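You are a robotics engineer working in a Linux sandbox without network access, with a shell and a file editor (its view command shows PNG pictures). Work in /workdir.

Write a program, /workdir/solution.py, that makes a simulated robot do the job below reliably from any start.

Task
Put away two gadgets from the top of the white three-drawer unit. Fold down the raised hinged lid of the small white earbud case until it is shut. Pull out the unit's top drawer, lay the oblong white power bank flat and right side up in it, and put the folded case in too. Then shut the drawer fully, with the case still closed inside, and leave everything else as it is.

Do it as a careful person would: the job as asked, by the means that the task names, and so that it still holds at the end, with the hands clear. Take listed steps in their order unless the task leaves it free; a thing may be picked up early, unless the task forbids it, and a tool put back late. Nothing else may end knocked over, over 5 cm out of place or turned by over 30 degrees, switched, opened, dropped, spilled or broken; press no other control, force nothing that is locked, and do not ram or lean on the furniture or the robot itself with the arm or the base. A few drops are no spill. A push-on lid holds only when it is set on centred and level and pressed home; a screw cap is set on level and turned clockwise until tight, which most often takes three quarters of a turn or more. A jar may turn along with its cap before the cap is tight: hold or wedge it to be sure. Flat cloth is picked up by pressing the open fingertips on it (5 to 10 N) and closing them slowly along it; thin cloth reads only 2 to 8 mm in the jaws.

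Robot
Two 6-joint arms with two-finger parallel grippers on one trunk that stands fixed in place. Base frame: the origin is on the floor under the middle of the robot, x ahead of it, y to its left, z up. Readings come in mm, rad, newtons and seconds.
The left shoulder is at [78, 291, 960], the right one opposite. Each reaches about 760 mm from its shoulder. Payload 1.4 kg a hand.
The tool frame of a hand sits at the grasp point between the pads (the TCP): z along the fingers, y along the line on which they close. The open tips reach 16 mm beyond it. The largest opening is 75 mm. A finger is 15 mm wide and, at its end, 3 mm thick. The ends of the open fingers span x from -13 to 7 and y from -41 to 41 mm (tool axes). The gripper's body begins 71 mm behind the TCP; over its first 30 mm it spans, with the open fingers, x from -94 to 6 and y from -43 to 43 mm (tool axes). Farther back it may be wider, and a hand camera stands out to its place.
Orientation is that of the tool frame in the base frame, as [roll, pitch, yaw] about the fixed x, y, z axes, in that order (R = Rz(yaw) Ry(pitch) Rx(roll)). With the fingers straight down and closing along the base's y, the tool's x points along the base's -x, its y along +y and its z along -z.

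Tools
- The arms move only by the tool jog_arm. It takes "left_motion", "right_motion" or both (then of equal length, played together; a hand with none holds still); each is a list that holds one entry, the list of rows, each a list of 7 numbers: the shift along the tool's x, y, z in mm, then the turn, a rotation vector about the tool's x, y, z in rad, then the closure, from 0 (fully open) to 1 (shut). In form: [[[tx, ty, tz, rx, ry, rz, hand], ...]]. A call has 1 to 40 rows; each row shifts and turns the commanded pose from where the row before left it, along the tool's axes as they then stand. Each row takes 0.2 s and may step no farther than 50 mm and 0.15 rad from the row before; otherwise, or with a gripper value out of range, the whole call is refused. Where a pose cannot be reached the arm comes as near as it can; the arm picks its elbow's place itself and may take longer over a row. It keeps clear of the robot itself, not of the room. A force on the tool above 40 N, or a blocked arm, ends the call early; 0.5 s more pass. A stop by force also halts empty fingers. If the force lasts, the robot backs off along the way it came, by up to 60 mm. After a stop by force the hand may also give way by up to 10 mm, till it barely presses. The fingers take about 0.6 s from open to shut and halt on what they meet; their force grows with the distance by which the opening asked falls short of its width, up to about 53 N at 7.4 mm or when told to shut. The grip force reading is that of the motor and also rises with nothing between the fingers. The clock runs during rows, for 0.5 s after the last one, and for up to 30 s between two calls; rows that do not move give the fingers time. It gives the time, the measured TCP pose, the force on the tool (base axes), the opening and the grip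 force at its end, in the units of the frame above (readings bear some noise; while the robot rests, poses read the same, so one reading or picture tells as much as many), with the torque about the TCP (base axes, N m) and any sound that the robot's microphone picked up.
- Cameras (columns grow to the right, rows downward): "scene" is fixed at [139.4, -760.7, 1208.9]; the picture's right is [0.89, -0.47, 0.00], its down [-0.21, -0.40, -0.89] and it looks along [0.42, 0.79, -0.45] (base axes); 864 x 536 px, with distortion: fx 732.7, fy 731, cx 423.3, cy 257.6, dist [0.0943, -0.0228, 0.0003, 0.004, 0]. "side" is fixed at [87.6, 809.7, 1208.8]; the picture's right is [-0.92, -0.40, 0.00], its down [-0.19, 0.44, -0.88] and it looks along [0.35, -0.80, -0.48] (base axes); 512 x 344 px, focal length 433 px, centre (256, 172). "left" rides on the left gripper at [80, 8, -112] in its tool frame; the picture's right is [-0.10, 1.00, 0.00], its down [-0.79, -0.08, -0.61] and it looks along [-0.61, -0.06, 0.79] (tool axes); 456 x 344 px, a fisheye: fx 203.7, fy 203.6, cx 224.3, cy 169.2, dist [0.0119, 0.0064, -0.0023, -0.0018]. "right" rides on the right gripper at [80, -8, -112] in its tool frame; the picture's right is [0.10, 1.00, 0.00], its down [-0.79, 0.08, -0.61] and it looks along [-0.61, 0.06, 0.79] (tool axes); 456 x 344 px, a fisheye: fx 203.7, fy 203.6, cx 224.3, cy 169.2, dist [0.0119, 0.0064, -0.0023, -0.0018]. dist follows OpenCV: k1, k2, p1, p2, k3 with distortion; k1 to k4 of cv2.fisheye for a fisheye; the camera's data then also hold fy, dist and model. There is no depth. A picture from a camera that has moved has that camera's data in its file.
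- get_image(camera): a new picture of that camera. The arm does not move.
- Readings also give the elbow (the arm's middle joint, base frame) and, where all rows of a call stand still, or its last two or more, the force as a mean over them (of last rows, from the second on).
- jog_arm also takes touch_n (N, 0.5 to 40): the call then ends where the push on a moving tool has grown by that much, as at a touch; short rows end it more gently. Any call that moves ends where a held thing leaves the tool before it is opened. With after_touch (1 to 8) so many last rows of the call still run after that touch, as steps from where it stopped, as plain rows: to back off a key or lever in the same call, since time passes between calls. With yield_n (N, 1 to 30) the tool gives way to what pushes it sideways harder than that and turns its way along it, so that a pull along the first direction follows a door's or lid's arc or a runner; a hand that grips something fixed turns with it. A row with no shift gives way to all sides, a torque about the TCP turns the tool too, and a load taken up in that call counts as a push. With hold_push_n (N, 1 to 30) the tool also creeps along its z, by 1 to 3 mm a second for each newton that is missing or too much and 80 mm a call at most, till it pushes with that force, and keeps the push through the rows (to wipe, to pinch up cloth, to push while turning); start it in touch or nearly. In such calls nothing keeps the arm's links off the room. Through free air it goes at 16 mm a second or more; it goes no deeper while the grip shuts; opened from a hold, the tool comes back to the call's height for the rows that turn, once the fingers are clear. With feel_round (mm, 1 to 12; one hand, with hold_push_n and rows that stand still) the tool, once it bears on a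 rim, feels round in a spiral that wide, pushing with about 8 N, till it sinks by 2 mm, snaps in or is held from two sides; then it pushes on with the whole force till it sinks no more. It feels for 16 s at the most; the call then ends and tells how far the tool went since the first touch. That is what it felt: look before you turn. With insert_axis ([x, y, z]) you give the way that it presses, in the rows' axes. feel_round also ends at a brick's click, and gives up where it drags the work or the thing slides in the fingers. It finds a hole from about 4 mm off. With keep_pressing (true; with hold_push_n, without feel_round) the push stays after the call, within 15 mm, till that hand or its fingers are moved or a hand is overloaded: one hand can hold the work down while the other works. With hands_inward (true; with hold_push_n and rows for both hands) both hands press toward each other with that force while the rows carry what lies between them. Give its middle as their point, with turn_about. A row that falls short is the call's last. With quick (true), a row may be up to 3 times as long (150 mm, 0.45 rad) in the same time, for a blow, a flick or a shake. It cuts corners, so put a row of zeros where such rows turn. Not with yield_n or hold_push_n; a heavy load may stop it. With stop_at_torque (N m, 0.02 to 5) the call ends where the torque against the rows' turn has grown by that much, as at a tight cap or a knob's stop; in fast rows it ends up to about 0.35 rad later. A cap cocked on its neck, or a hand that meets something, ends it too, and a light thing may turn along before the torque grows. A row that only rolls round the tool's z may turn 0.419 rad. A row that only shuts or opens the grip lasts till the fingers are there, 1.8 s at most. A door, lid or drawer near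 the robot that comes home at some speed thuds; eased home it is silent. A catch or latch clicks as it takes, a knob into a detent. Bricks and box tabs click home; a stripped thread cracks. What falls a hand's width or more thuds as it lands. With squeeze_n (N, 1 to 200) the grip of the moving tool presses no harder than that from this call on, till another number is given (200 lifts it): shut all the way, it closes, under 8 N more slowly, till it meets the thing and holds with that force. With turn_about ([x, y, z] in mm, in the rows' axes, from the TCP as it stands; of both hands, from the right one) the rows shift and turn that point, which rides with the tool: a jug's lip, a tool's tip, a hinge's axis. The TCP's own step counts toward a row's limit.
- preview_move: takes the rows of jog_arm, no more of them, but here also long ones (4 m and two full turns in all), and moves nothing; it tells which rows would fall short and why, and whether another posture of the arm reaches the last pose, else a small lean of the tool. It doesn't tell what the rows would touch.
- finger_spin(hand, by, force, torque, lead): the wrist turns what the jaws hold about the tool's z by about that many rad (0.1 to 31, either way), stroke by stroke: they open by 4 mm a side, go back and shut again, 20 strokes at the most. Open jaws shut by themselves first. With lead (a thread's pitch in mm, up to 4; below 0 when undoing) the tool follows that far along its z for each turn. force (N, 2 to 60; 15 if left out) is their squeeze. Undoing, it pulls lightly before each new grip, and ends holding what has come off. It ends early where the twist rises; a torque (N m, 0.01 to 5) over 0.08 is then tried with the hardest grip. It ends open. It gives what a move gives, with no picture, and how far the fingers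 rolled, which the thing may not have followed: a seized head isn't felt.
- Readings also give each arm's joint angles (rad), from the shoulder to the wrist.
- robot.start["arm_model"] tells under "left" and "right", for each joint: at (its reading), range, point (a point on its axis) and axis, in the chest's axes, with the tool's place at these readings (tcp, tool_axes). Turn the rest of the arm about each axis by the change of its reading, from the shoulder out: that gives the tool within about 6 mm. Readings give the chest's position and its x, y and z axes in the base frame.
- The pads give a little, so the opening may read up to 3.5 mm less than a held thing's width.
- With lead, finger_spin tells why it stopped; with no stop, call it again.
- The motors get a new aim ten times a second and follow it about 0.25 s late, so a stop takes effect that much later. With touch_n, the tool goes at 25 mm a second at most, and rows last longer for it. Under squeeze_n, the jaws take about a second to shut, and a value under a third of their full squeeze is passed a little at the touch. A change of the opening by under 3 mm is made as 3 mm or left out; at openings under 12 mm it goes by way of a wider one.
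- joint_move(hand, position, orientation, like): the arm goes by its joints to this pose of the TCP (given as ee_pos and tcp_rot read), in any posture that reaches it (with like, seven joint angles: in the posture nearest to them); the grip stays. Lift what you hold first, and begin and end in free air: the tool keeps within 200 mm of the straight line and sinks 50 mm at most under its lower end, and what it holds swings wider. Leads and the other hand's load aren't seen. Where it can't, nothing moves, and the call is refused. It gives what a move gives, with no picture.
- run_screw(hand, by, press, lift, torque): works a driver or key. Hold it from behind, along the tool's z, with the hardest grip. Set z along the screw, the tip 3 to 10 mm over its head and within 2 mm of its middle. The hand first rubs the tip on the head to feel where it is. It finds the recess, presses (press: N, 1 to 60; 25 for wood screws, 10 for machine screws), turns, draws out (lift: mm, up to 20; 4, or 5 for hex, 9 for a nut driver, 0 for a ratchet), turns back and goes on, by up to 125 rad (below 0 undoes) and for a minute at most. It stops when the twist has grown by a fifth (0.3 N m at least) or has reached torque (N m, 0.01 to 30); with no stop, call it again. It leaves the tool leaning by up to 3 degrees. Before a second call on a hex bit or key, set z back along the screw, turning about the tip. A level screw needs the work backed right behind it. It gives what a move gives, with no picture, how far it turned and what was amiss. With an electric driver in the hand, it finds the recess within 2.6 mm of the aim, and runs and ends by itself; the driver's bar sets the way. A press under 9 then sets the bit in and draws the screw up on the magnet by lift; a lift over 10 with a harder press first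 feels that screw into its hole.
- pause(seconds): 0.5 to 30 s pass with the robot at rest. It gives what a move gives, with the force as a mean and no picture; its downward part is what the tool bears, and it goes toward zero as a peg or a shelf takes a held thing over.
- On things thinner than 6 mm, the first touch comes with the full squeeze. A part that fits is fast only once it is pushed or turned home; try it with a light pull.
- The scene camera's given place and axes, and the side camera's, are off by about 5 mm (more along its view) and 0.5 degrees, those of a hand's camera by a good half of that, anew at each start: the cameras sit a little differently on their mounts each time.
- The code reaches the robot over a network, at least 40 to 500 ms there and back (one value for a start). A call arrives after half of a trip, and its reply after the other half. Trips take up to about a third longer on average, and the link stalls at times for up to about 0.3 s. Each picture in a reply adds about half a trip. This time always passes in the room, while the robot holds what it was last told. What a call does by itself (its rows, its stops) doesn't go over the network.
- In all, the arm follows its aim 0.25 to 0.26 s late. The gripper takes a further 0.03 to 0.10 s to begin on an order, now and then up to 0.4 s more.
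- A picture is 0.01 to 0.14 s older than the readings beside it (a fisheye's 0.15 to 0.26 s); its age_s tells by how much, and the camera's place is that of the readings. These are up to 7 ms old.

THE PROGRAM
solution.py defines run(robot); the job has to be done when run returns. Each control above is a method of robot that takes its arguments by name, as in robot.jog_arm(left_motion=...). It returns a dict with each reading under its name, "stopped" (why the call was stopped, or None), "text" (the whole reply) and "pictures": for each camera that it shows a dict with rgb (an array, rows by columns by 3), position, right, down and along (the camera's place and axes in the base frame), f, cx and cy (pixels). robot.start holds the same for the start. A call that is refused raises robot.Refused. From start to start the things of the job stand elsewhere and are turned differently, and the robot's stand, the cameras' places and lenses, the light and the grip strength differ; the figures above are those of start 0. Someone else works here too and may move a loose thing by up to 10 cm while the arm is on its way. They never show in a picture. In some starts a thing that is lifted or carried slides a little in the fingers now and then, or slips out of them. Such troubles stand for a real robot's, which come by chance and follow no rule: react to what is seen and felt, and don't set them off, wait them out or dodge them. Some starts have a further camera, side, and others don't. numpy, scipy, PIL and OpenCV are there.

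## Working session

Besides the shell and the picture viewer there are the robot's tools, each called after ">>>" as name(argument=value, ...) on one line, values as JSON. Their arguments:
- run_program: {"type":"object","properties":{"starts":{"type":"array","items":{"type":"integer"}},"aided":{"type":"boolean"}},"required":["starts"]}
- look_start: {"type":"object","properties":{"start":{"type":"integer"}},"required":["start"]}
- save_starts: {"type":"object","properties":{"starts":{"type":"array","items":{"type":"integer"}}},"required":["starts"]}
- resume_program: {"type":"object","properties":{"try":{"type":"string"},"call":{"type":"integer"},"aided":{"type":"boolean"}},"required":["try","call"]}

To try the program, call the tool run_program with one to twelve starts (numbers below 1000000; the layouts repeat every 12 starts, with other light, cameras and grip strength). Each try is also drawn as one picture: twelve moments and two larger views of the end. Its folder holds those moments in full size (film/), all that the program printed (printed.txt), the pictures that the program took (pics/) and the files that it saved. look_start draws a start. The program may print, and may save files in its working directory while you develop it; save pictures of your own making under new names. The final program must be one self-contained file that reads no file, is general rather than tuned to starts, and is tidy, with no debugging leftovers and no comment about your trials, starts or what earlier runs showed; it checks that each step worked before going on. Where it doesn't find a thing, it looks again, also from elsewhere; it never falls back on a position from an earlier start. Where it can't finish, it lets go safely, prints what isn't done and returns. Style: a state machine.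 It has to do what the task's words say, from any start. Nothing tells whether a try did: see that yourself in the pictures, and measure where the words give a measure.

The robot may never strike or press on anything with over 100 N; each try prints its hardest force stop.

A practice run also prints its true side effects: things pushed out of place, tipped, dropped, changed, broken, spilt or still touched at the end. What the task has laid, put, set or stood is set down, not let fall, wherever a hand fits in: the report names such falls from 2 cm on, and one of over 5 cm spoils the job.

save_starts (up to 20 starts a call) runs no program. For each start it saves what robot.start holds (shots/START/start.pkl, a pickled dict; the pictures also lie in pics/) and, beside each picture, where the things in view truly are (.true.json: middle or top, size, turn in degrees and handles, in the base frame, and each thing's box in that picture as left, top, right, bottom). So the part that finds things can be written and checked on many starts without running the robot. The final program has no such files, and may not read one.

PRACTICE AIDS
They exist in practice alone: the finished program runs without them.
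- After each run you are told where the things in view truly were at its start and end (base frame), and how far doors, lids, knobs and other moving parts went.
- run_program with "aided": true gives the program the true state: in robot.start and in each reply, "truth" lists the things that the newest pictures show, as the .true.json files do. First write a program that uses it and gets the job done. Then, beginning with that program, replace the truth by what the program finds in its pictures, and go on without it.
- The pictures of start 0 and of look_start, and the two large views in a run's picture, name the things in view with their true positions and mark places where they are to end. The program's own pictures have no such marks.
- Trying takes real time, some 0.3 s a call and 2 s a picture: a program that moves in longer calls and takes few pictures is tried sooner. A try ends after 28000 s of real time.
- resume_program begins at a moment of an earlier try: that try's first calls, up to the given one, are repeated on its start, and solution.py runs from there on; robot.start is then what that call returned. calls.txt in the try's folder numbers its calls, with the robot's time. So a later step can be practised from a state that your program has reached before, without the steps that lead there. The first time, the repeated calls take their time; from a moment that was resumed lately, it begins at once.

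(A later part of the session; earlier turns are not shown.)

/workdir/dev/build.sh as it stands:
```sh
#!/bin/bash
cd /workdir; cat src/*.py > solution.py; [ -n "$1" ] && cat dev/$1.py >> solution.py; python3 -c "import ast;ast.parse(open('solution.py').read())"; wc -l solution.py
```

```bash
cd /workdir; cat src/f_plan.py src/g_eyes.py
```

```text
# ---------------------------------------------------------------- plans

def hand_axes(yaw, lean, cant=0.0):
    """With no yaw the fingers close along y, lean toward +x and cant toward +y."""
    return about(Z, yaw) @ about(X, cant) @ about(Y, -np.asarray(lean)) @ DOWN


def tip_poses(points, axes):
    return pose(points - axes @ FINGERTIP, axes)


def cheapest(options, what):
    """The plan of least cost among (cost, plan) pairs."""
    cost, plan = min(options, key=lambda option: option[0], default=(np.inf, None))
    if not np.isfinite(cost):
        raise OutOfReach(f'no arm can {what}')
    return plan


def lid_stroke(case, axes, angles):
    """Tool poses that draw the lid along: first the fingers' edge bears on its rim, then the tips on its face."""
    axes = case.frame[:3, :3].T @ axes
    lean = np.arctan2(axes[..., 0, 2], -axes[..., 2, 2])
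    poses = []
    for angle in angles:
        over_rim = np.clip((angle + lean - np.pi / 2) / 0.2 + 0.5, 0, 1)[..., None]
        on_lid = carry(lid_frame(angle), (-CASE[0], 0, LID_THICKNESS)) + (1 - over_rim) * 14 * lid_frame(angle)[:3, 0]
        on_finger = np.array([7.0, 0.0, 16.0]) - over_rim * 14 * Z
        poses.append(case.frame @ pose(on_lid - (axes @ on_finger[..., None])[..., 0], axes))
    return np.array(poses)


def plan_fold(arms, case, boxes):
    """The arm, the hand's axes and the way behind the lid."""
    yaw, lean = grid(rad(np.arange(-180, 180, 15)), rad(np.arange(0, 56, 5)))
    axes, options = hand_axes(case.yaw + yaw, lean), []
    stroke = lid_stroke(case, axes, [case.lid, 0])
    stroke[0, :, :3, 3] += 10 * case.frame[:3, 0] + 6 * Z
    for arm in arms:
        cost = arm.strain(stroke, FOLD_OPENING, boxes).sum(0) + 6 * np.sin(yaw) ** 2 + lean ** 2
        options.append((cost.min(), (arm, axes[cost.argmin()])))
    return cheapest(options, 'reach behind the lid')


def plan_stroke(arms, start, ends):
    """The arm that moves the drawer, the hand's first and last pose, and where the drawer ends."""
    lean, cant = grid(rad(np.arange(-20, 46, 5)), rad(np.arange(-10, 36, 5)))
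    change = np.subtract.outer(lean, lean) ** 2 + np.subtract.outer(cant, cant) ** 2
    options = []
    for arm, side, handhold in product(arms, (-1, 1), HANDHOLDS):
        def strain(slide):
            poses = pose(handhold - X * slide, hand_axes(side * np.pi / 2, lean, -side * cant))
            cost = arm.strain(np.array([poses, poses @ pose(-Z * 40), poses @ pose(-Z * 80)]), 0, []).max(0)
            cost += arm.strain(poses, BAR_OPENING, unit_boxes(slide), 6)
            return poses, cost + lean ** 2 + (cant ** 2 if handhold is BAR else 5 + 30 * cant ** 2)

        first, first_cost = strain(start)
        for rank, end in enumerate(ends if np.isfinite(first_cost).any() else ()):
            last, last_cost = strain(end)
            cost = np.add.outer(first_cost, last_cost) + 5 * change + rank
            i, k = np.unravel_index(cost.argmin(), cost.shape)
            options.append((cost[i, k], (arm, first[i], last[k], end)))
    return cheapest(options, 'move the drawer')


@dataclass
class Grasp:
    arm: Arm
    approach: np.ndarray    # the tool's pose in the gadget's frame before the fingers close
    hold: np.ndarray        # the same once the pads have squared the gadget
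    width: float
    opening: float

    @property
    def holds(self):
        return abs(self.arm.opening - self.width + 1) < 5


def way_up(frames):
    """Frames on the way straight up from the top or from the drawer's floor."""
    rise = CARRY_Z - frames[..., 2, 3].min()
    return np.array([shifted(frames, Z * height) for height in np.linspace(0, rise, int(rise / 30) + 1)])


def gap_to(boxes, points):
    """The least distance from each set of points to any of the boxes."""
    return np.min([np.full(points.shape[:-1], np.inf), *(box.distance(points) for box in boxes)], (0, -1))


def span(width, skew):
    """The opening at which the fingers meet a gadget that lies askew between them."""
    return width / np.cos(skew) + 15 * np.abs(np.tan(skew))


def fingertips(poses, opening):
    """Points on the outside of the fingers, first those at their very ends."""
    points = np.array([(x, y, z) for x, z in ((7, 16), (-6, 16), (7, 0), (-17, 0)) for y in (-3, 3)], float)
    return carry(poses, points + np.multiply.outer(opening, np.sign(points) * Y / 2))


def rank_grasps(arms, gadget, slide, others):
    """The best grasps that can be reached, each with its cost."""
    options = []
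    for arm, quarter in product(arms, range(4)):
        width, length = gadget.size[1 - quarter % 2], gadget.size[quarter % 2]
        skews = rad(np.arange(-42, 43, 6) if gadget.in_drawer else np.arange(-24, 25, 6))
        skews = skews[span(width, skews) < FULL_OPENING - 12]
        if not len(skews):
            continue
        skew, lean, along = grid(skews, rad(np.arange(-25, 56, 5)), np.array([-0.15, 0, 0.15]) * length)
        opening = np.minimum(np.maximum(span(width, skew) + 18, width + 28), FULL_OPENING)
        points = np.outer(along + 4 * np.tan(lean), about(Z, quarter * np.pi / 2) @ X) + 3 * Z
        approaches, holds = (tip_poses(points, hand_axes(quarter * np.pi / 2 + off, lean)) for off in (skew, 0 * skew))
        poses = gadget.frame @ approaches
        cost = crowding(gap_to(others, fingertips(poses, opening)), 4, 15)
        cost += arm.strain(np.array([poses, shifted(poses, Z * (HIGH_HOVER if gadget.in_drawer else 45))]), opening, unit_boxes(slide) + others).max(0)
        cost += 1.5 * np.abs(poses[:, 0, 1]) + (skew / rad(15)) ** 2 + lean ** 2 + (6 * along / length) ** 2
        ranks = np.argsort(cost)[:np.isfinite(cost).sum()]
        best_of_each_lean = ranks[np.sort(np.unique(lean[ranks], return_index=True)[1])]
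        options += [(cost[k], Grasp(arm, approaches[k], holds[k], width, opening[k])) for k in best_of_each_lean[:3]]
    return sorted(options, key=lambda option: option[0])[:9]


def plan_lay(grasp, gadget, slide, others):
    """The cost and the gadget's frame at the best place on the drawer's floor."""
    x, y, yaw = grid(-slide / 2 + np.arange(-24, 25, 12), np.arange(-120, 121, 20), rad(np.arange(0, 360, 15)))
    frames = pose(np.c_[x, y, np.full_like(x, FLOOR_Z)], about(Z, yaw))
    corners = carry(frames, gadget.corners)
    gap = np.min([-corners[..., 0], corners[..., 0] + slide - TUB_X, INNER_HALF - np.abs(corners[..., 1])], (0, 2))
    cost = crowding(np.minimum(gap, gap_to(others, corners)), 20, 55)
    cost += 0.3 * np.abs((yaw - gadget.yaw + np.pi) % (2 * np.pi) - np.pi) + np.abs(y - gadget.frame[1, 3]) / 200
    if all(box.frame[2, 3] > SLAB_Z for box in others):     # leave the middle, which both arms reach, to the other gadget
        cost += 8 * np.maximum(1 - np.abs(y - 10) / 130, 0)
    boxes = unit_boxes(slide) + others
    cost += grasp.arm.strain(frames @ grasp.hold, grasp.opening, boxes, 35)
    best = np.argsort(cost)[:150]
    cost = cost[best] + 2 * grasp.arm.strain(way_up(frames[best])[2:] @ grasp.hold, grasp.opening, boxes, 35).max(0)
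    return cost.min(), frames[best[cost.argmin()]]


def plan_stow(arms, gadget, slide, others):
    """A grasp of the gadget, and the place in the drawer at which that grasp can set it down."""
    options = []
    for cost, grasp in rank_grasps(arms, gadget, slide, others):
        if gadget.in_drawer:
            tool = gadget.frame @ grasp.approach
            more = grasp.arm.shaft(shifted(tool, Z * HIGH_HOVER), unit_boxes(slide))[0]
            frame = tool @ inverse(grasp.hold)
        else:
            more, frame = plan_lay(grasp, gadget, slide, others)
        options.append((cost + 0.5 * more, (grasp, frame)))
    return cheapest(options, f'take the {gadget.name} to the drawer')


def ways_to_better_places(gadget, slide, others):
    """Short, free ways along which the gadget could be slid to where the arms reach well, each with its cost."""
    if gadget.in_drawer:
        places = grid(-slide / 2 + np.arange(-20, 41, 20), np.arange(-75, 76, 25), [FLOOR_Z]).T
    else:
        places = grid(NEAR_X + np.array([0, 20, 40]), np.arange(-120, 121, 20), [TOP_Z]).T
    ways = (places - gadget.frame[:3, 3]) * (1, 1, 0)
    gaps = gap_to(others, carry(gadget.frame, gadget.corners) + np.multiply.outer(np.linspace(0.4, 1, 4), ways)[:, :, None])
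    askew = np.abs(normed(ways) @ gadget.frame[:3, :2]).min(1)
    cost = crowding(gaps.min(0), 2, 8) + crowding(gaps[-1], 2, 20) + crowding(norm(ways), 20, 30) + 8 * askew ** 2
    if gadget.in_drawer:
        cost += norm(ways) / 100 + np.abs(places[:, 1]) / 50
    else:
        cost += places[:, 0] * (75 + np.abs(ways[:, 1])) / 1500     # other things stand at the back
    return [(cost[k], ways[k]) for k in np.argsort(cost)[:min(np.isfinite(cost).sum(), 10)]]


@dataclass
class Drag:
    arm: Arm
    opening: float
    hook: np.ndarray        # the tool's pose in the gadget's frame, the fingertips over its rear edge
    way: np.ndarray
    end: np.ndarray         # the gadget's frame afterwards


def plan_drag(arms, gadget, way, aside, slide, others):
    """How to slide the gadget along the way, pushing so far off its middle, to where it can be stowed."""
    across = np.abs(way @ gadget.frame[:3, :2]).argmax()
    rear = -np.sign(way @ gadget.frame[:3, across]) * gadget.frame[:3, across]
    lever = aside * gadget.size[1 - across] * np.cross(Z, rear)
    spin = np.clip(np.cross(lever, way) / (lever @ lever + 24 ** 2), -0.8, 0.8)
    end = shifted(gadget.frame @ nudge(np.r_[NONE, spin]), way - np.cross(spin, lever))
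    plan_stow(arms, replace(gadget, frame=end), slide, others)
    if gadget.in_drawer:
        opening, ranges = 0.0, (np.arange(-165, 181, 15), np.arange(-20, 41, 10), np.arange(-30, 31, 15), (4, 9))
    else:
        opening, ranges = FOLD_OPENING, (np.arange(-90, 91, 15), np.arange(10, 51, 5), [0], (-18, -10, -4, 3, 10))
    yaw, lean, cant, beyond = grid(*map(rad, ranges[:3]), ranges[3])
    poses = tip_poses(carry(gadget.frame, Z * (gadget.size[2] - 6)) + lever, hand_axes(yaw, lean, cant))
    behind = ((fingertips(poses, opening)[:, :4] - gadget.frame[:3, 3]) @ rear).min(1) - gadget.size[across] / 2
    poses, boxes, options = shifted(poses, np.outer(beyond - behind, rear)), unit_boxes(slide) + others, []
    for arm in arms:
        cost = arm.strain(np.array([shifted(poses, by) for by in (Z * 30, NONE, way)]), opening, boxes, 18).max(0)
        cost += crowding(gap_to(boxes, fingertips(poses, opening)), 2, 5) + lean ** 2 + cant ** 2 - beyond / 3
        cost -= 2 * np.cos(yaw - np.arctan2(rear[1], rear[0])) * (opening > 0)
        hook = poses[cost.argmin()]
        if gadget.in_drawer and np.isfinite(cost.min()):
            cost += arm.shaft(shifted(hook, Z * 55), boxes)[0]
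        options.append((cost.min(), Drag(arm, opening, inverse(gadget.frame) @ hook, way, end)))
    return cheapest(options, f'reach behind the {gadget.name}')


def plan_shift(arms, gadget, slide, others):
    """The best drag that brings the gadget within reach."""
    choices = product(ways_to_better_places(gadget, slide, others), (0, -0.3, 0.3))
    for (_, way), aside in sorted(choices, key=lambda choice: choice[0][0] + 6 * abs(choice[1])):
        with suppress(OutOfReach):
            return plan_drag(arms, gadget, way, aside, slide, others)
    raise OutOfReach(f'no arm can move the {gadget.name} to a better place')


# ---------------------------------------------------------------- looking

class Eyes:
    """The cameras, and what they have shown of the unit."""

    def __init__(self, robot, arms):
        self.robot, self.arms = robot, arms
        self.slide, self.slide_doubt = 6.0, 10.0        # how far the top drawer is out
        self.fixed = {}                         # pose of each fixed camera in the unit's frame

    def picture(self, camera):
        return View(self.robot.get_image(camera=camera)['pictures'][camera])

    def find_unit(self, views):
        """Place the robot and the fixed cameras in the unit's frame."""
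        xs, ys, yaws = np.arange(320, 761, 8.0), np.arange(-344, 345, 8.0), rad(np.arange(-39, 40, 3))
        model = unit_edges(self.slide)
        model = model[np.abs(model[:, ALONG] @ Z) < 0.5][::2]
        doubts = [[5] * 3 + [rad(3 if view.fisheye else 0.4)] * 3 for view in views.values()]
        best = None
        for view in views.values():
            total, count = view.sweep(model, xs, ys, yaws, view.blur(4, (xs.mean(), 0, TOP_Z)))
            k, i, j = np.unravel_index((total / (count + 30)).argmax(), total.shape)

            def scene(value):
                base = inverse(pose((*value[:2], 0), about(Z, value[2])))
                return unit_edges(value[3]), [base @ v.pose @ nudge(value[4 + 6 * n:]) for n, v in enumerate(views.values())]

            fit = fit_edges(list(views.values()), scene, np.r_[xs[i], ys[j], yaws[k], self.slide, np.zeros(6 * len(views))],
                            variances(15, 15, rad(3), self.slide_doubt, *doubts), (12, 10, 8, 6, 4, 3, 2, 2),
                            blocks=unit_boxes(self.slide))
            if best is None or fit.share > best[0].share:
                best = fit, scene(fit.value)[1]
        fit, cameras = best
        if fit.share < 0.4 or fit.counts.sum() < 60:
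            raise Trouble('the drawer unit was not found')
        self.slide, self.slide_doubt = fit.value[3], 2.0
        self.fixed = {name: self.fit_fixed(views[name], camera) for name, camera in zip(views, cameras) if not views[name].fisheye}
        for arm in self.arms:
            arm.base = inverse(pose((*fit.value[:2], 0), about(Z, fit.value[2])))

    def fit_fixed(self, view, camera):
        """The pose of a fixed camera. Several tilts are tried, as the edges of the top are easily mixed up."""
        model, blocks = unit_edges(self.slide), unit_boxes(self.slide)
        fits = [fit_edges([view], lambda value: (model, [camera @ nudge(value)]), np.zeros(6),
                          variances([8] * 3, [rad(0.7)] * 3), (4, 3, 2, 2), np.r_[NONE, tilt * X], blocks)
                for tilt in rad(np.arange(-1, 1.1, 0.25))]
        return camera @ nudge(max(fits, key=lambda fit: fit.merit).value)

    def look_fixed(self):
        views = []
        for name, camera in self.fixed.items():
            views.append(self.picture(name))
            views[-1].pose = camera
        return views

    def look(self, arm, held=None):
        """A picture from the hand. The unit's edges in it tell where the hand and the drawer truly are."""
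        arm.rest()
        view = self.picture(arm.name)
        if arm.closure == 0:
            self.fit_mount(arm, view)
        view.blank_gripper(arm.mount, arm.opening)

        def scene(value):
            return unit_edges(value[15]), [arm.chain(arm.angles, value[:15])[0] @ arm.mount]

        moved = np.inf if arm.last_look is None else np.abs(arm.angles - arm.last_look).sum()
        kept = np.r_[np.ones(9), np.full(6, np.exp(-moved / 0.5))]
        prior, spread = np.r_[kept * arm.errors, self.slide], variances(np.zeros(15), self.slide_doubt)
        spread[:15, :15] = arm.spread * np.outer(kept, kept) + variances(np.zeros(9), np.sqrt(1.02 - kept[9:] ** 2) * FLEX)
        start, blocks = prior.copy(), unit_boxes(self.slide) + ([held] if held else [])
        if arm.last_look is None:
            view.pose = scene(prior)[1][0]
            flex = arm.mount @ pose(NONE, turn(view.aim(unit_edges(self.slide), blocks))) @ inverse(arm.mount)
            start[9:15] = np.r_[flex[:3, 3], turn_vector(flex[:3, :3])]
        trials = [((), 0), ((10, 8, 6), 0), ((20, 18, 14, 10, 7), 0)]       # reaches in pixels, shift of the drawer
        if self.slide_doubt > 5:
            trials += [((), k * self.slide_doubt) for k in (-3, -2, -1, 1, 2, 3)]
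        fit = max((fit_edges([view], scene, prior, spread, (*wide, 5, 4, 3, 2, 2), start + shift * np.eye(16)[15], blocks)
                   for wide, shift in trials), key=lambda fit: fit.merit)
        if fit.share > 0.4 and fit.counts.sum() > 25:
            arm.errors, arm.spread, arm.last_look = fit.value[:15], fit.spread[:15, :15], arm.angles
            self.slide, self.slide_doubt = fit.value[15], max(np.sqrt(fit.spread[15, 15]), 1.0)
        view.pose = arm.pose @ arm.mount
        return view

    @staticmethod
    def fit_mount(arm, view):
        """Learn from the open fingers how the camera sits on the hand."""
        model = finger_edges(FULL_OPENING)
        fit = fit_edges([view], lambda value: (model, [arm.given_mount @ nudge(value)]), *arm.mount_errors, (7, 5, 3, 2))
        if fit.share > 0.4:
            arm.mount_errors = fit.value, fit.spread

    def fit_gadget(self, gadget, views, doubt, reaches):
        """The gadget as it best fits the pictures near where it is thought to be, and the evidence for it."""
        def scene(value):
            cameras = [view.pose @ pose((*shift, 0)) for view, shift in zip(views, value[7:].reshape(-1, 2))]
            return placed(gadget.edges(gadget.lid and value[6]), gadget.frame @ nudge(value)), cameras

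        fit = fit_edges(views, scene, np.r_[np.zeros(6), gadget.lid, np.zeros(2 * len(views))],
                        variances(doubt, rad(12), [1.2] * 2 * len(views)), reaches, blocks=unit_boxes(self.slide))
        evidence = np.maximum(fit.found - 0.45 * fit.counts, 0).sum()
        return evidence, replace(gadget, frame=gadget.frame @ nudge(fit.value), lid=gadget.lid and fit.value[6])

    def search(self, gadget, lids, views, low, high):
        """Sightings of the gadget standing within a level rectangle, with the evidence for each."""
        xs, ys = (np.arange(low[k], high[k] + 3, 3.0) for k in (0, 1))
        middle, sightings = np.add(low, high) / 2, []
        for lid in lids:
            model, score = placed(gadget.edges(lid), pose(middle * Z)), 0
            yaws = rad(np.arange(-90, 270 if lid else 90, 6))
            for view in views:
                total, count = view.sweep(model, xs, ys, yaws, view.blur(1.5, middle), unit_boxes(self.slide))
                score = score + total / (count + 15)
            for _ in range(4):
                k, i, j = np.unravel_index(score.argmax(), score.shape)
                score[:, max(i - 3, 0):i + 4, max(j - 3, 0):j + 4] = -1
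                guess = replace(gadget, frame=pose((xs[i], ys[j], middle[2]), about(Z, yaws[k])), lid=lid)
                sightings.append(self.fit_gadget(guess, views, (4, 4, 1.5, 0.005, 0.005, 0.1), (4, 3, 3, 2, 2)))
        return sightings

    def search_near(self, gadget, lids, views):
        middle = np.r_[gadget.frame[:2, 3], FLOOR_Z if gadget.in_drawer else TOP_Z]
        return self.search(gadget, lids, views, middle - 30 * (X + Y), middle + 30 * (X + Y))

    def search_all(self, gadget, views):
        sightings = self.search(gadget, gadget.lids, views, (0, -HALF_WIDTH, TOP_Z), (DEPTH - 40, HALF_WIDTH, TOP_Z))
        if self.slide > 60:
            sightings += self.search(gadget, gadget.lids, views, (TUB_X - self.slide, -INNER_HALF, FLOOR_Z), (80, INNER_HALF, FLOOR_Z))
        return sightings

    @staticmethod
    def believe(gadget, sightings, least):
        """Take over the best sighting, if there is enough evidence for it and little for anything else."""
        evidence, best = max(sightings, key=lambda sighting: sighting[0])
        rival = max((more for more, other in sightings if other.apart(best) > 20 or bool(other.lid) != bool(best.lid)), default=0)
        if evidence < max(least, 1.4 * rival):
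            return False
        if gadget.frame is not None and not best.lid and dot(best.frame[:3, 0], gadget.frame[:3, 0]) < 0:
            best.frame = best.frame @ pose(NONE, about(Z, np.pi))
        gadget.frame, gadget.lid = best.frame, best.lid
        return True

    def find(self, gadget, views):
        """Search for the gadget where it was, then everywhere."""
        least = 13 if gadget.size is BANK else 18
        return (gadget.frame is not None and self.believe(gadget, self.search_near(gadget, gadget.lids, views), least)
                or self.believe(gadget, self.search_all(gadget, views), least))
```

```bash
cd /workdir; cat src/h_job.py; cat dev/tail.py dev/inj_drop2.py
```

```text
# ---------------------------------------------------------------- the job

class State(Enum):
    FIND_UNIT = auto()
    SURVEY = auto()
    FOLD_LID = auto()
    OPEN_DRAWER = auto()
    DRAW_NEAR = auto()
    PICK = auto()
    LAY = auto()
    SHUT_DRAWER = auto()
    RECOVER = auto()
    GIVE_UP = auto()
    FINISH = auto()
    END = auto()


MOST_TRIES = {State.FIND_UNIT: 3, State.SURVEY: 40, State.FOLD_LID: 6, State.OPEN_DRAWER: 6, State.DRAW_NEAR: 9,
              State.PICK: 18, State.LAY: 10, State.SHUT_DRAWER: 6, State.RECOVER: 16}

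# Poses from which the left hand looks over the unit (x, y, z, yaw, lean); the right one's are mirrored
VIEWPOINTS = [(-130, 50, 860, -0.25, 0.21), (-40, 20, 865, 0.0, 0.52), (-120, -40, 840, -0.1, 0.05), (-70, 130, 840, -0.6, 0.4)]


class Job:
    """The state machine. Each step ends in SURVEY, which looks at what has come of it and picks the next one."""

    def __init__(self, robot):
        self.robot = robot
        self.arms = [Arm(robot, name) for name in ('left', 'right')]
        self.eyes = Eyes(robot, self.arms)
        self.bank = Gadget('power bank', BANK, (0,))
        self.case = Gadget('earbud case', CASE, (0, rad(60), rad(100)), lid=rad(100))
        self.gadgets = self.bank, self.case
        self.busy = None            # the arm at work; the other one is parked
        self.gadget = None          # the gadget to be stowed next
        self.grasp = None           # how it is held, while it is
        self.place = None           # where it is to go
        self.packed = False         # both gadgets have been seen to lie in the drawer as they should
        self.tries, self.losses = Counter(), 0

    def run(self):
        state = State.FIND_UNIT
        while state is not State.END:
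            self.tries[state] += 1
            if self.tries[state] > MOST_TRIES.get(state, 1):
                state = State.GIVE_UP
            try:
                state = getattr(self, state.name.lower())()
            except (Trouble, self.robot.Refused) as trouble:
                print(f'{state.name}: {trouble}')
                if state in (State.GIVE_UP, State.FINISH):
                    state = State.END
                else:
                    self.losses += isinstance(trouble, Lost)
                    state = State.RECOVER if self.losses < 2 else State.GIVE_UP

    def others(self, gadget):
        return [other.box for other in self.gadgets if other is not gadget and other.frame is not None]

    # getting about

    def rise(self, arm):
        """Go up to the safe height, along a line close by that leaves the hand room."""
        here = arm.pose
        if SAFE_Z - here[2, 3] > 100:
            arm.glide(shifted(here, Z * 20), *arm.shaft(shifted(here, Z * 50), unit_boxes(self.eyes.slide))[1:], step=20)
        elif SAFE_Z - here[2, 3] > 10:
            arm.glide(arm.within_reach(shifted(here, Z * (SAFE_Z - here[2, 3]))), step=25)

    def park(self, arm):
        if not arm.parked:
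            self.rise(arm)
            arm.swing(FOLDED)
            arm.swing(PARKED)

    def engage(self, arm):
        """Make room for this arm, and turn it toward the work."""
        if self.busy is not arm:
            self.park(self.arms[arm is self.arms[0]])
            self.busy = arm
        if arm.parked:
            arm.swing(FOLDED)

    def travel(self, arm, goal):
        """Go to a pose from above, with the fingers open; deep in the drawer, to the nearest one that leaves room."""
        if arm.last_look is None:
            self.look_over(arm)
        self.engage(arm)
        self.rise(arm)
        if goal[2, 3] < TUB_Z:
            goal = arm.shaft(goal, unit_boxes(self.eyes.slide))[1]
        arm.closure = 0.0
        arm.swing_to(shifted(goal, Z * max(SAFE_Z - goal[2, 3], 0)))
        if norm(arm.miss(goal)) > 15:
            arm.glide(goal, step=25)

    # looking

    def glance(self, arm):
        """A picture from the drawn-in hand, which is safe to take before the unit is found."""
        self.engage(arm)
        arm.swing(FOLDED)
        arm.rest()
        return self.eyes.picture(arm.name)

    def look_over(self, arm, viewpoints=VIEWPOINTS):
        """A picture from the first viewpoint, or from the next ones while the hand has not yet seen the unit."""
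        self.engage(arm)
        self.rise(arm)
        for x, y, z, yaw, lean in viewpoints:
            arm.swing_to(pose((x, y * arm.side, z), hand_axes(yaw * arm.side, lean)))
            view = self.eyes.look(arm)
            if arm.last_look is not None:
                return view
        raise Trouble(f'the {arm.name} hand does not see the unit')

    def find_gadgets(self, first_view):
        """Find both gadgets, looking from further places and with the other hand while one is missing."""
        this, other = self.busy, self.arms[self.busy is self.arms[0]]
        places = [(arm, VIEWPOINTS[k:]) for arm in (this, other) for k in range(len(VIEWPOINTS))][1:]
        views, fixed, missing = [first_view], self.eyes.look_fixed(), list(self.gadgets)
        while missing:
            gadget = missing[0]
            if self.eyes.find(gadget, views[-3:] + fixed):
                missing.pop(0)
            elif places:
                views.append(self.look_over(*places.pop(0)))
                fixed = self.eyes.look_fixed()
            else:
                raise Lost(f'the {gadget.name} is nowhere to be seen')

    def watch(self, arm, gadget, limit):
        """Look at the gadget from close by; the plan is off if it has moved by more than the limit.

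        If it does not show, the plan is off too, unless that has happened before and a survey has then found it here.
        """
        before, view = replace(gadget, shaded=True), self.eyes.look(arm)
        if not self.eyes.believe(gadget, self.eyes.search_near(before, [gadget.lid], [view]), 5):
            before, gadget.overlooked = gadget.overlooked, before
        if before is None or gadget.apart(before) > limit:
            raise Trouble(f'the {gadget.name} is not where it was')

    # states

    def find_unit(self):
        pictures = self.robot.start['pictures']
        views = {name: View(pictures[name]) for name in ('scene', 'side') if name in pictures}
        if self.tries[State.FIND_UNIT] > 1:
            views = {arm.name: self.glance(arm) for arm in self.arms}
        self.eyes.find_unit(views)
        self.engage(self.arms[1])
        return State.SURVEY

    def survey(self):
        eyes = self.eyes
        view = self.look_over(self.busy)
        if self.packed:
            return State.FINISH if eyes.slide < SHUT_SLIDE else State.SHUT_DRAWER
        if eyes.slide < WIDE_SLIDE and any(gadget.in_drawer for gadget in self.gadgets):
            return State.OPEN_DRAWER
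        self.find_gadgets(view)
        if self.case.lid:
            return State.FOLD_LID
        if eyes.slide < WIDE_SLIDE:
            return State.OPEN_DRAWER
        for self.gadget in self.gadgets:
            if not (self.gadget.laid and self.gadget.in_drawer):
                return State.PICK
        self.packed = True
        return State.SHUT_DRAWER

    def fold_lid(self):
        case = self.case
        arm, axes = plan_fold(self.arms, case, unit_boxes(self.eyes.slide) + self.others(case))

        def behind():
            return shifted(lid_stroke(case, axes, [case.lid])[0], 9 * case.frame[:3, 0] + 8 * Z)

        self.travel(arm, arm.drawn_in(behind(), 50, 45))
        self.watch(arm, case, 20)
        arm.grip(FOLD_OPENING)
        arm.glide(arm.drawn_in(behind(), 22, 28))
        self.watch(arm, case, 12)
        arm.enter(behind(), Z * 18, 7)
        arm.glide(*lid_stroke(case, axes, np.linspace(case.lid, 0, 11)), step=5, free=False)
        arm.press(-Z, 4, 14)
        arm.glide(shifted(arm.pose, Z * 35), step=10, free=False)
        arm.grip(FULL_OPENING)
        return State.SURVEY

    def move_drawer(self, ends):
        eyes = self.eyes
        start = eyes.slide
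        arm, first, last, end = plan_stroke(self.arms, start, ends)

        def at_handhold(back):
            return shifted(first, X * (start - eyes.slide - 1.5)) @ pose(-Z * back)

        self.travel(arm, at_handhold(80))
        eyes.look(arm)
        arm.grip(BAR_OPENING)
        arm.glide(at_handhold(32))
        eyes.look(arm)
        arm.enter(at_handhold(0), -28 * first[:3, 2], 5)
        arm.grip(0, squeeze_n=12)
        if not 4 < arm.opening < 15:
            raise Trouble('the fingers have no hold of the drawer')
        before = arm.pose
        try:
            arm.glide(last, step=9, free=False)
            if end == 0:
                arm.press(X, 9, 60)
            elif end > start:
                arm.press(-X, 12, arm.miss(last)[0] - 4)
        finally:
            self.drawer_moved(before[0, 3] - arm.pose[0, 3])
        arm.relax()
        arm.grip(BAR_OPENING)
        arm.glide(arm.pose @ pose(-Z * 60), step=10, free=False)
        arm.grip(FULL_OPENING)
        eyes.look(arm)
        return State.SURVEY

    def drawer_moved(self, by):
        self.eyes.slide, self.eyes.slide_doubt = self.eyes.slide + by, 8.0
        for gadget in self.gadgets:
            if gadget.in_drawer:
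                gadget.frame = shifted(gadget.frame, -X * by)

    def open_drawer(self):
        return self.move_drawer(np.arange(230, 120 if self.eyes.slide < 100 else WIDE_SLIDE, -10))

    def shut_drawer(self):
        return self.move_drawer([0, 120] if self.eyes.slide > 150 else [0])

    def draw_near(self):
        """Slide a gadget that cannot be picked up where it lies to a better place."""
        gadget = self.gadget
        gadget.misses = 0
        try:
            drag = plan_shift(self.arms, gadget, self.eyes.slide, self.others(gadget))
        except OutOfReach:
            if not gadget.in_drawer:
                raise
            print(f'Not done: setting the {gadget.name} down. It has fallen into the drawer where no hand fits in.')
            gadget.laid = True
            return State.SURVEY
        arm = drag.arm
        inward, dip = (0, gadget.size[2] - 8) if gadget.in_drawer else (45, 20)
        self.travel(arm, arm.drawn_in(gadget.frame @ drag.hook, inward, 55))
        self.watch(arm, gadget, 25)
        arm.grip(drag.opening)
        hook = gadget.frame @ drag.hook
        arm.enter(shifted(hook, Z * 12), Z * 20, 7)
        arm.glide(*shifted(hook, np.array([-Z * dip, drag.way - Z * dip, 0.9 * drag.way + Z * 10])), step=5, free=False)
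        arm.glide(shifted(arm.pose, Z * 25), step=10, free=False)
        self.rise(arm)
        arm.grip(FULL_OPENING)
        gadget.frame = drag.end
        return State.SURVEY

    def pick(self):
        gadget = self.gadget
        gadget.misses += 1
        if gadget.misses > 3:
            return State.DRAW_NEAR
        try:
            grasp, self.place = plan_stow(self.arms, gadget, self.eyes.slide, self.others(gadget))
        except OutOfReach:
            return State.DRAW_NEAR
        arm = grasp.arm

        def above(height):
            return shifted(gadget.frame @ grasp.approach, Z * height)

        self.travel(arm, arm.drawn_in(above(HIGH_HOVER), 0 if gadget.in_drawer else 25, 0))
        self.watch(arm, gadget, 25)
        arm.grip(grasp.opening)
        arm.glide(above(HOVER + 15), above(HOVER))
        self.watch(arm, gadget, 12)
        arm.enter(above(0), Z * (HOVER - 5), 4.5)
        arm.grip(0, squeeze_n=30)
        if not grasp.holds:
            raise Trouble(f'the {gadget.name} is not in the fingers')
        self.grasp, gadget.laid, gadget.misses = grasp, False, 0
        return State.LAY

    def lay(self):
        gadget, grasp = self.gadget, self.grasp
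        arm, goal = grasp.arm, self.place @ grasp.hold
        height = 25 if gadget.in_drawer else CARRY_Z - FLOOR_Z
        arm.glide(shifted(arm.pose, Z * (goal[2, 3] + height - arm.pose[2, 3])), step=8, free=False)
        self.check_hold()
        if not gadget.in_drawer:
            arm.glide(shifted(goal, Z * height), step=15)
            self.check_hold()
            arm.glide(shifted(goal, Z * 25), step=15)
            self.check_hold()
        arm.glide(shifted(goal, Z * 4), step=5, free=False)
        self.set_down(30)
        gadget.frame, gadget.laid = self.place, True
        return State.SURVEY

    def check_hold(self):
        self.eyes.look(self.grasp.arm)
        if not self.grasp.holds:
            raise Trouble(f'the {self.gadget.name} has slipped out of the fingers')

    def set_down(self, limit):
        """Lower the held gadget till it is borne, and let go of it."""
        arm = self.grasp.arm
        if not arm.press(-Z, 4, limit):
            raise Trouble(f'nothing bears the {self.gadget.name}')
        arm.relax()
        arm.grip(self.grasp.opening)
        self.grasp = None
        arm.glide(shifted(arm.pose, Z * 35), step=10, free=False)
        self.rise(arm)
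        arm.grip(FULL_OPENING)

    def recover(self):
        if all(arm.last_look is None for arm in self.arms):
            return State.FIND_UNIT
        arm = self.busy
        arm.relax()
        if self.grasp and self.grasp.holds:
            return State.LAY
        self.grasp = None
        self.eyes.slide_doubt = max(self.eyes.slide_doubt, 10.0)
        arm.grip(min(max(arm.opening + 14, BAR_OPENING), FULL_OPENING))
        self.rise(arm)
        arm.grip(FULL_OPENING)
        return State.SURVEY

    def give_up(self):
        steps = [('folding the lid shut', not self.case.lid)]
        steps += [(f'laying the {gadget.name} in the drawer', gadget.laid and gadget.in_drawer) for gadget in self.gadgets]
        print('Not done:', ', '.join([step for step, done in steps if not done] + ['shutting the drawer fully']) + '.')
        if self.grasp and self.grasp.holds:
            self.set_down(self.busy.pose[2, 3] - FLOOR_Z)
        return State.FINISH

    def finish(self):
        if self.busy:
            self.busy.closure = 0.0
            self.park(self.busy)
        return State.END


def run(robot):
    Job(robot).run()


# ================= DEV HARNESS (logging only)
import pickle, time, traceback, builtins
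np.set_printoptions(precision=1,suppress=True,linewidth=220)
LOGF=open('log.txt','w')
def log(*a): builtins.print(*a,file=LOGF,flush=True)
def print(*a): builtins.print(*a); log('>>>',*a)
class Rec:
    def __init__(s,r): s.r=r; s.start=r.start; s.Refused=r.Refused; s.log=[]; s.T={}; s.upd(r.start); s.t=0; s.U=None
    def upd(s,r):
        for o in r.get('truth',[]):
            if 'top' not in o: s.T[o['name']]=o
    def tru(s,g):
        if s.U is None:
            if 'white unit top drawer' not in s.T: return None
            h=s.T['white unit top drawer']; R=about(Z,rad(3.5)); s.U=pose(np.array(h['handles'][0])-R@(BAR-X*h['now']),R); s.U[2,3]=0
        o=s.T.get('white power bank' if g.size is BANK else 'earbud case')
        return o and (carry(inverse(s.U),o['centre'])-Z*(7 if g.size is BANK else 9),round(o['yaw']+86.5),o['tilt'],s.T.get('earbud case lid',{}).get('now') if g.size is CASE else '')
    def __getattr__(s,n):
        def f(**k):
            r=getattr(s.r,n)(**k); s.upd(r); s.t=r.get('t',s.t); s.log.append((n,k,{a:b for a,b in r.items() if a!='pictures'}))
            if any('reach' in x for x in r): log('   !! short',len(s.log),[r[x] for x in r if 'reach' in x])
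            if r.get('heard') or r.get('stopped'): log('   !!',len(s.log),s.t,r.get('heard'),r.get('stopped'))
            return r
        return f
VIEWS=[]; FITS=[]
def wrap(cls,name,after):
    old=getattr(cls,name) if isinstance(cls,type) else cls[name]
    def new(*a,**k):
        pre=a[1].pose if name=='look' else None
        out=old(*a,**k); after(out,pre,*a,**k); return out
    if isinstance(cls,type): setattr(cls,name,staticmethod(new) if isinstance(cls.__dict__[name],staticmethod) else new)
    else: cls[name]=new
def describe(T):
    R=T[:3,:3]; y=R[:,1]; yaw=np.arctan2(-y[0],y[1]); z=about(Z,-yaw)@R[:,2]
    return f'{T[:3,3]} yaw {np.degrees(yaw):.0f} lean {np.degrees(np.arcsin(z[0])):.0f} cant {np.degrees(np.arcsin(y[2])):.0f}'
wrap(globals(),'fit_edges',lambda out,pre,*a,**k:FITS.append(out))
def _look(v,before,self,arm,*a,**k):
    d=inverse(before)@arm.pose; f=max([f for f in FITS if len(f.value)==16],key=lambda f:f.merit); del FITS[:]; R=self.robot
    log(f' look#{len(R.log)} {arm.name} share {f.share:.2f} n {f.counts.sum():.0f} d',arm.pose[:3,3]-before[:3,3],np.degrees(turn_vector(d[:3,:3])),f'slide {self.slide:.1f} true',R.T.get('white unit top drawer',{}).get('now'))
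    VIEWS.append(dict(call=len(R.log),cam=arm.name,pose=v.pose,lens=v.lens,slide=self.slide,mount=arm.mount,opening=arm.opening,truth=dict(R.T)))
wrap(Eyes,'look',_look)
def _lf(vs,pre,self):
    for n,v in zip(self.fixed,vs): VIEWS.append(dict(call=len(self.robot.log),cam=n,pose=v.pose,lens=v.lens,slide=self.slide,truth=dict(self.robot.T)))
wrap(Eyes,'look_fixed',_lf)
def _bel(ok,pre,g,S,least):
    ev,b=max(S,key=lambda s:s[0]); riv=max((m for m,o in S if o.apart(b)>20 or bool(o.lid)!=bool(b.lid)),default=0)
    log(f'   {"seen" if ok else "UNSEEN"} {g.name[-4:]} {ev:.0f}/{riv:.0f}',b.frame[:3,3],round(np.degrees(b.yaw)),round(np.degrees(b.lid)),'true',*(JOB.robot.tru(g) or ()))
wrap(Eyes,'believe',_bel)
def mark(tag,arm,goal=None):
    r=arm.reply; log(f'  {tag} #{len(arm.robot.log)} t={r["t"]}',*(['miss',arm.miss(goal)] if goal is not None else [carry(arm.pose,FINGERTIP)]),'F',r[arm.name+'_force'],'op',arm.opening,f'q3 {arm.angles[2]:.2f}')
wrap(Arm,'enter',lambda o,p,arm,goal,*a:mark('entered',arm,goal))
wrap(Arm,'press',lambda o,p,arm,*a:mark(f'pressed {o}',arm))
wrap(Arm,'grip',lambda o,p,arm,op,**k:op==0 and mark('gripped',arm))
wrap(globals(),'plan_fold',lambda o,p,arms,case,b:log('  plan',o[0].name,describe(lid_stroke(case,o[1],[case.lid])[0])))
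wrap(globals(),'plan_stroke',lambda o,*a:log('  plan',o[0].name,describe(o[1]),'->',describe(o[2]),o[3]))
wrap(globals(),'plan_stow',lambda o,p,arms,g,*a:log('  plan',o[0].arm.name,describe(g.frame@o[0].approach),'->',describe(o[1]@o[0].hold)))
wrap(globals(),'plan_shift',lambda o,p,arms,g,*a:log('  drag',o.arm.name,describe(g.frame@o.hook),'way',o.way,'end',o.end[:2,3],round(np.degrees(np.arctan2(o.end[1,0],o.end[0,0])))))
def _hold(o,p,self,*a):
    arm=self.busy; F=arm.pose@inverse(self.grasp.hold); log('   held',F[:3,3],round(np.degrees(np.arctan2(F[1,0],F[0,0]))),'op',arm.opening,'true',*(self.robot.tru(self.gadget) or ()))
wrap(Job,'check_hold',_hold)
for _s in State:
    if _s is not State.END:
        def _mk(old,name):
            def new(self): log(name,f'#{len(self.robot.log)} t={self.robot.t}'); return old(self)
            return new
        setattr(Job,_s.name.lower(),_mk(getattr(Job,_s.name.lower()),_s.name))
def run(robot):
    global JOB
    r=Rec(robot); resumed=robot.start['t']>1
    if resumed:
        st=dict(robot.start); st['pictures']={}
        for c in ('scene','left','right'): st['pictures'][c]=r.get_image(camera=c)['pictures'][c]
        r.start=st
    JOB=Job(r); r.tru(JOB.bank)
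    if resumed:
        JOB.eyes.slide=r.T['white unit top drawer']['now']
        for a in JOB.arms: a.anchor(); log('anchored',a.angles-a.aim)
    try:
        if 'inject' in globals(): inject(JOB)
        JOB.run()
    except Exception: print(traceback.format_exc())
    finally: pickle.dump(dict(start=r.start,log=r.log,views=VIEWS,U=r.U),open('log.pkl','wb'))

def inject(job):
    rng=np.random.default_rng(7+int(1000*sum(map(abs,job.robot.start['left_ee_pos']+job.robot.start['right_ee_pos']))))
    old=Job.check_hold; count=Counter()
    def new(self):
        count[self.gadget.name]+=1
        old(self)
        if count[self.gadget.name]==1:
            a=self.grasp.arm; s=rng.uniform(0.2,1); goal=shifted(self.place@self.grasp.hold,Z*(CARRY_Z-FLOOR_Z))
            a.glide(between(a.pose,goal,[s])[0],step=15)
            log('INJECT drop',self.gadget.name,round(s,2),(a.pose@inverse(self.grasp.hold))[:3,3]); a.grip(self.grasp.width+4); a.rest(); a.grip(0)
    Job.check_hold=new
```

```bash
cd /workdir; dev/build.sh tail; grep -c INJECT solution.py; grep -l "slipped" runs/*/*/printed.txt 2>/dev/null | while read f; do echo $f $(grep slipped $f); done; ls runs | tail -15
```

```text
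1548 solution.py
0
023_start3
023_start4
023_start6
023_start7
023_start8
024_start10
024_start11
024_start12
024_start14
024_start15
024_start16
024_start18
024_start25
024_start29
024_start9
```

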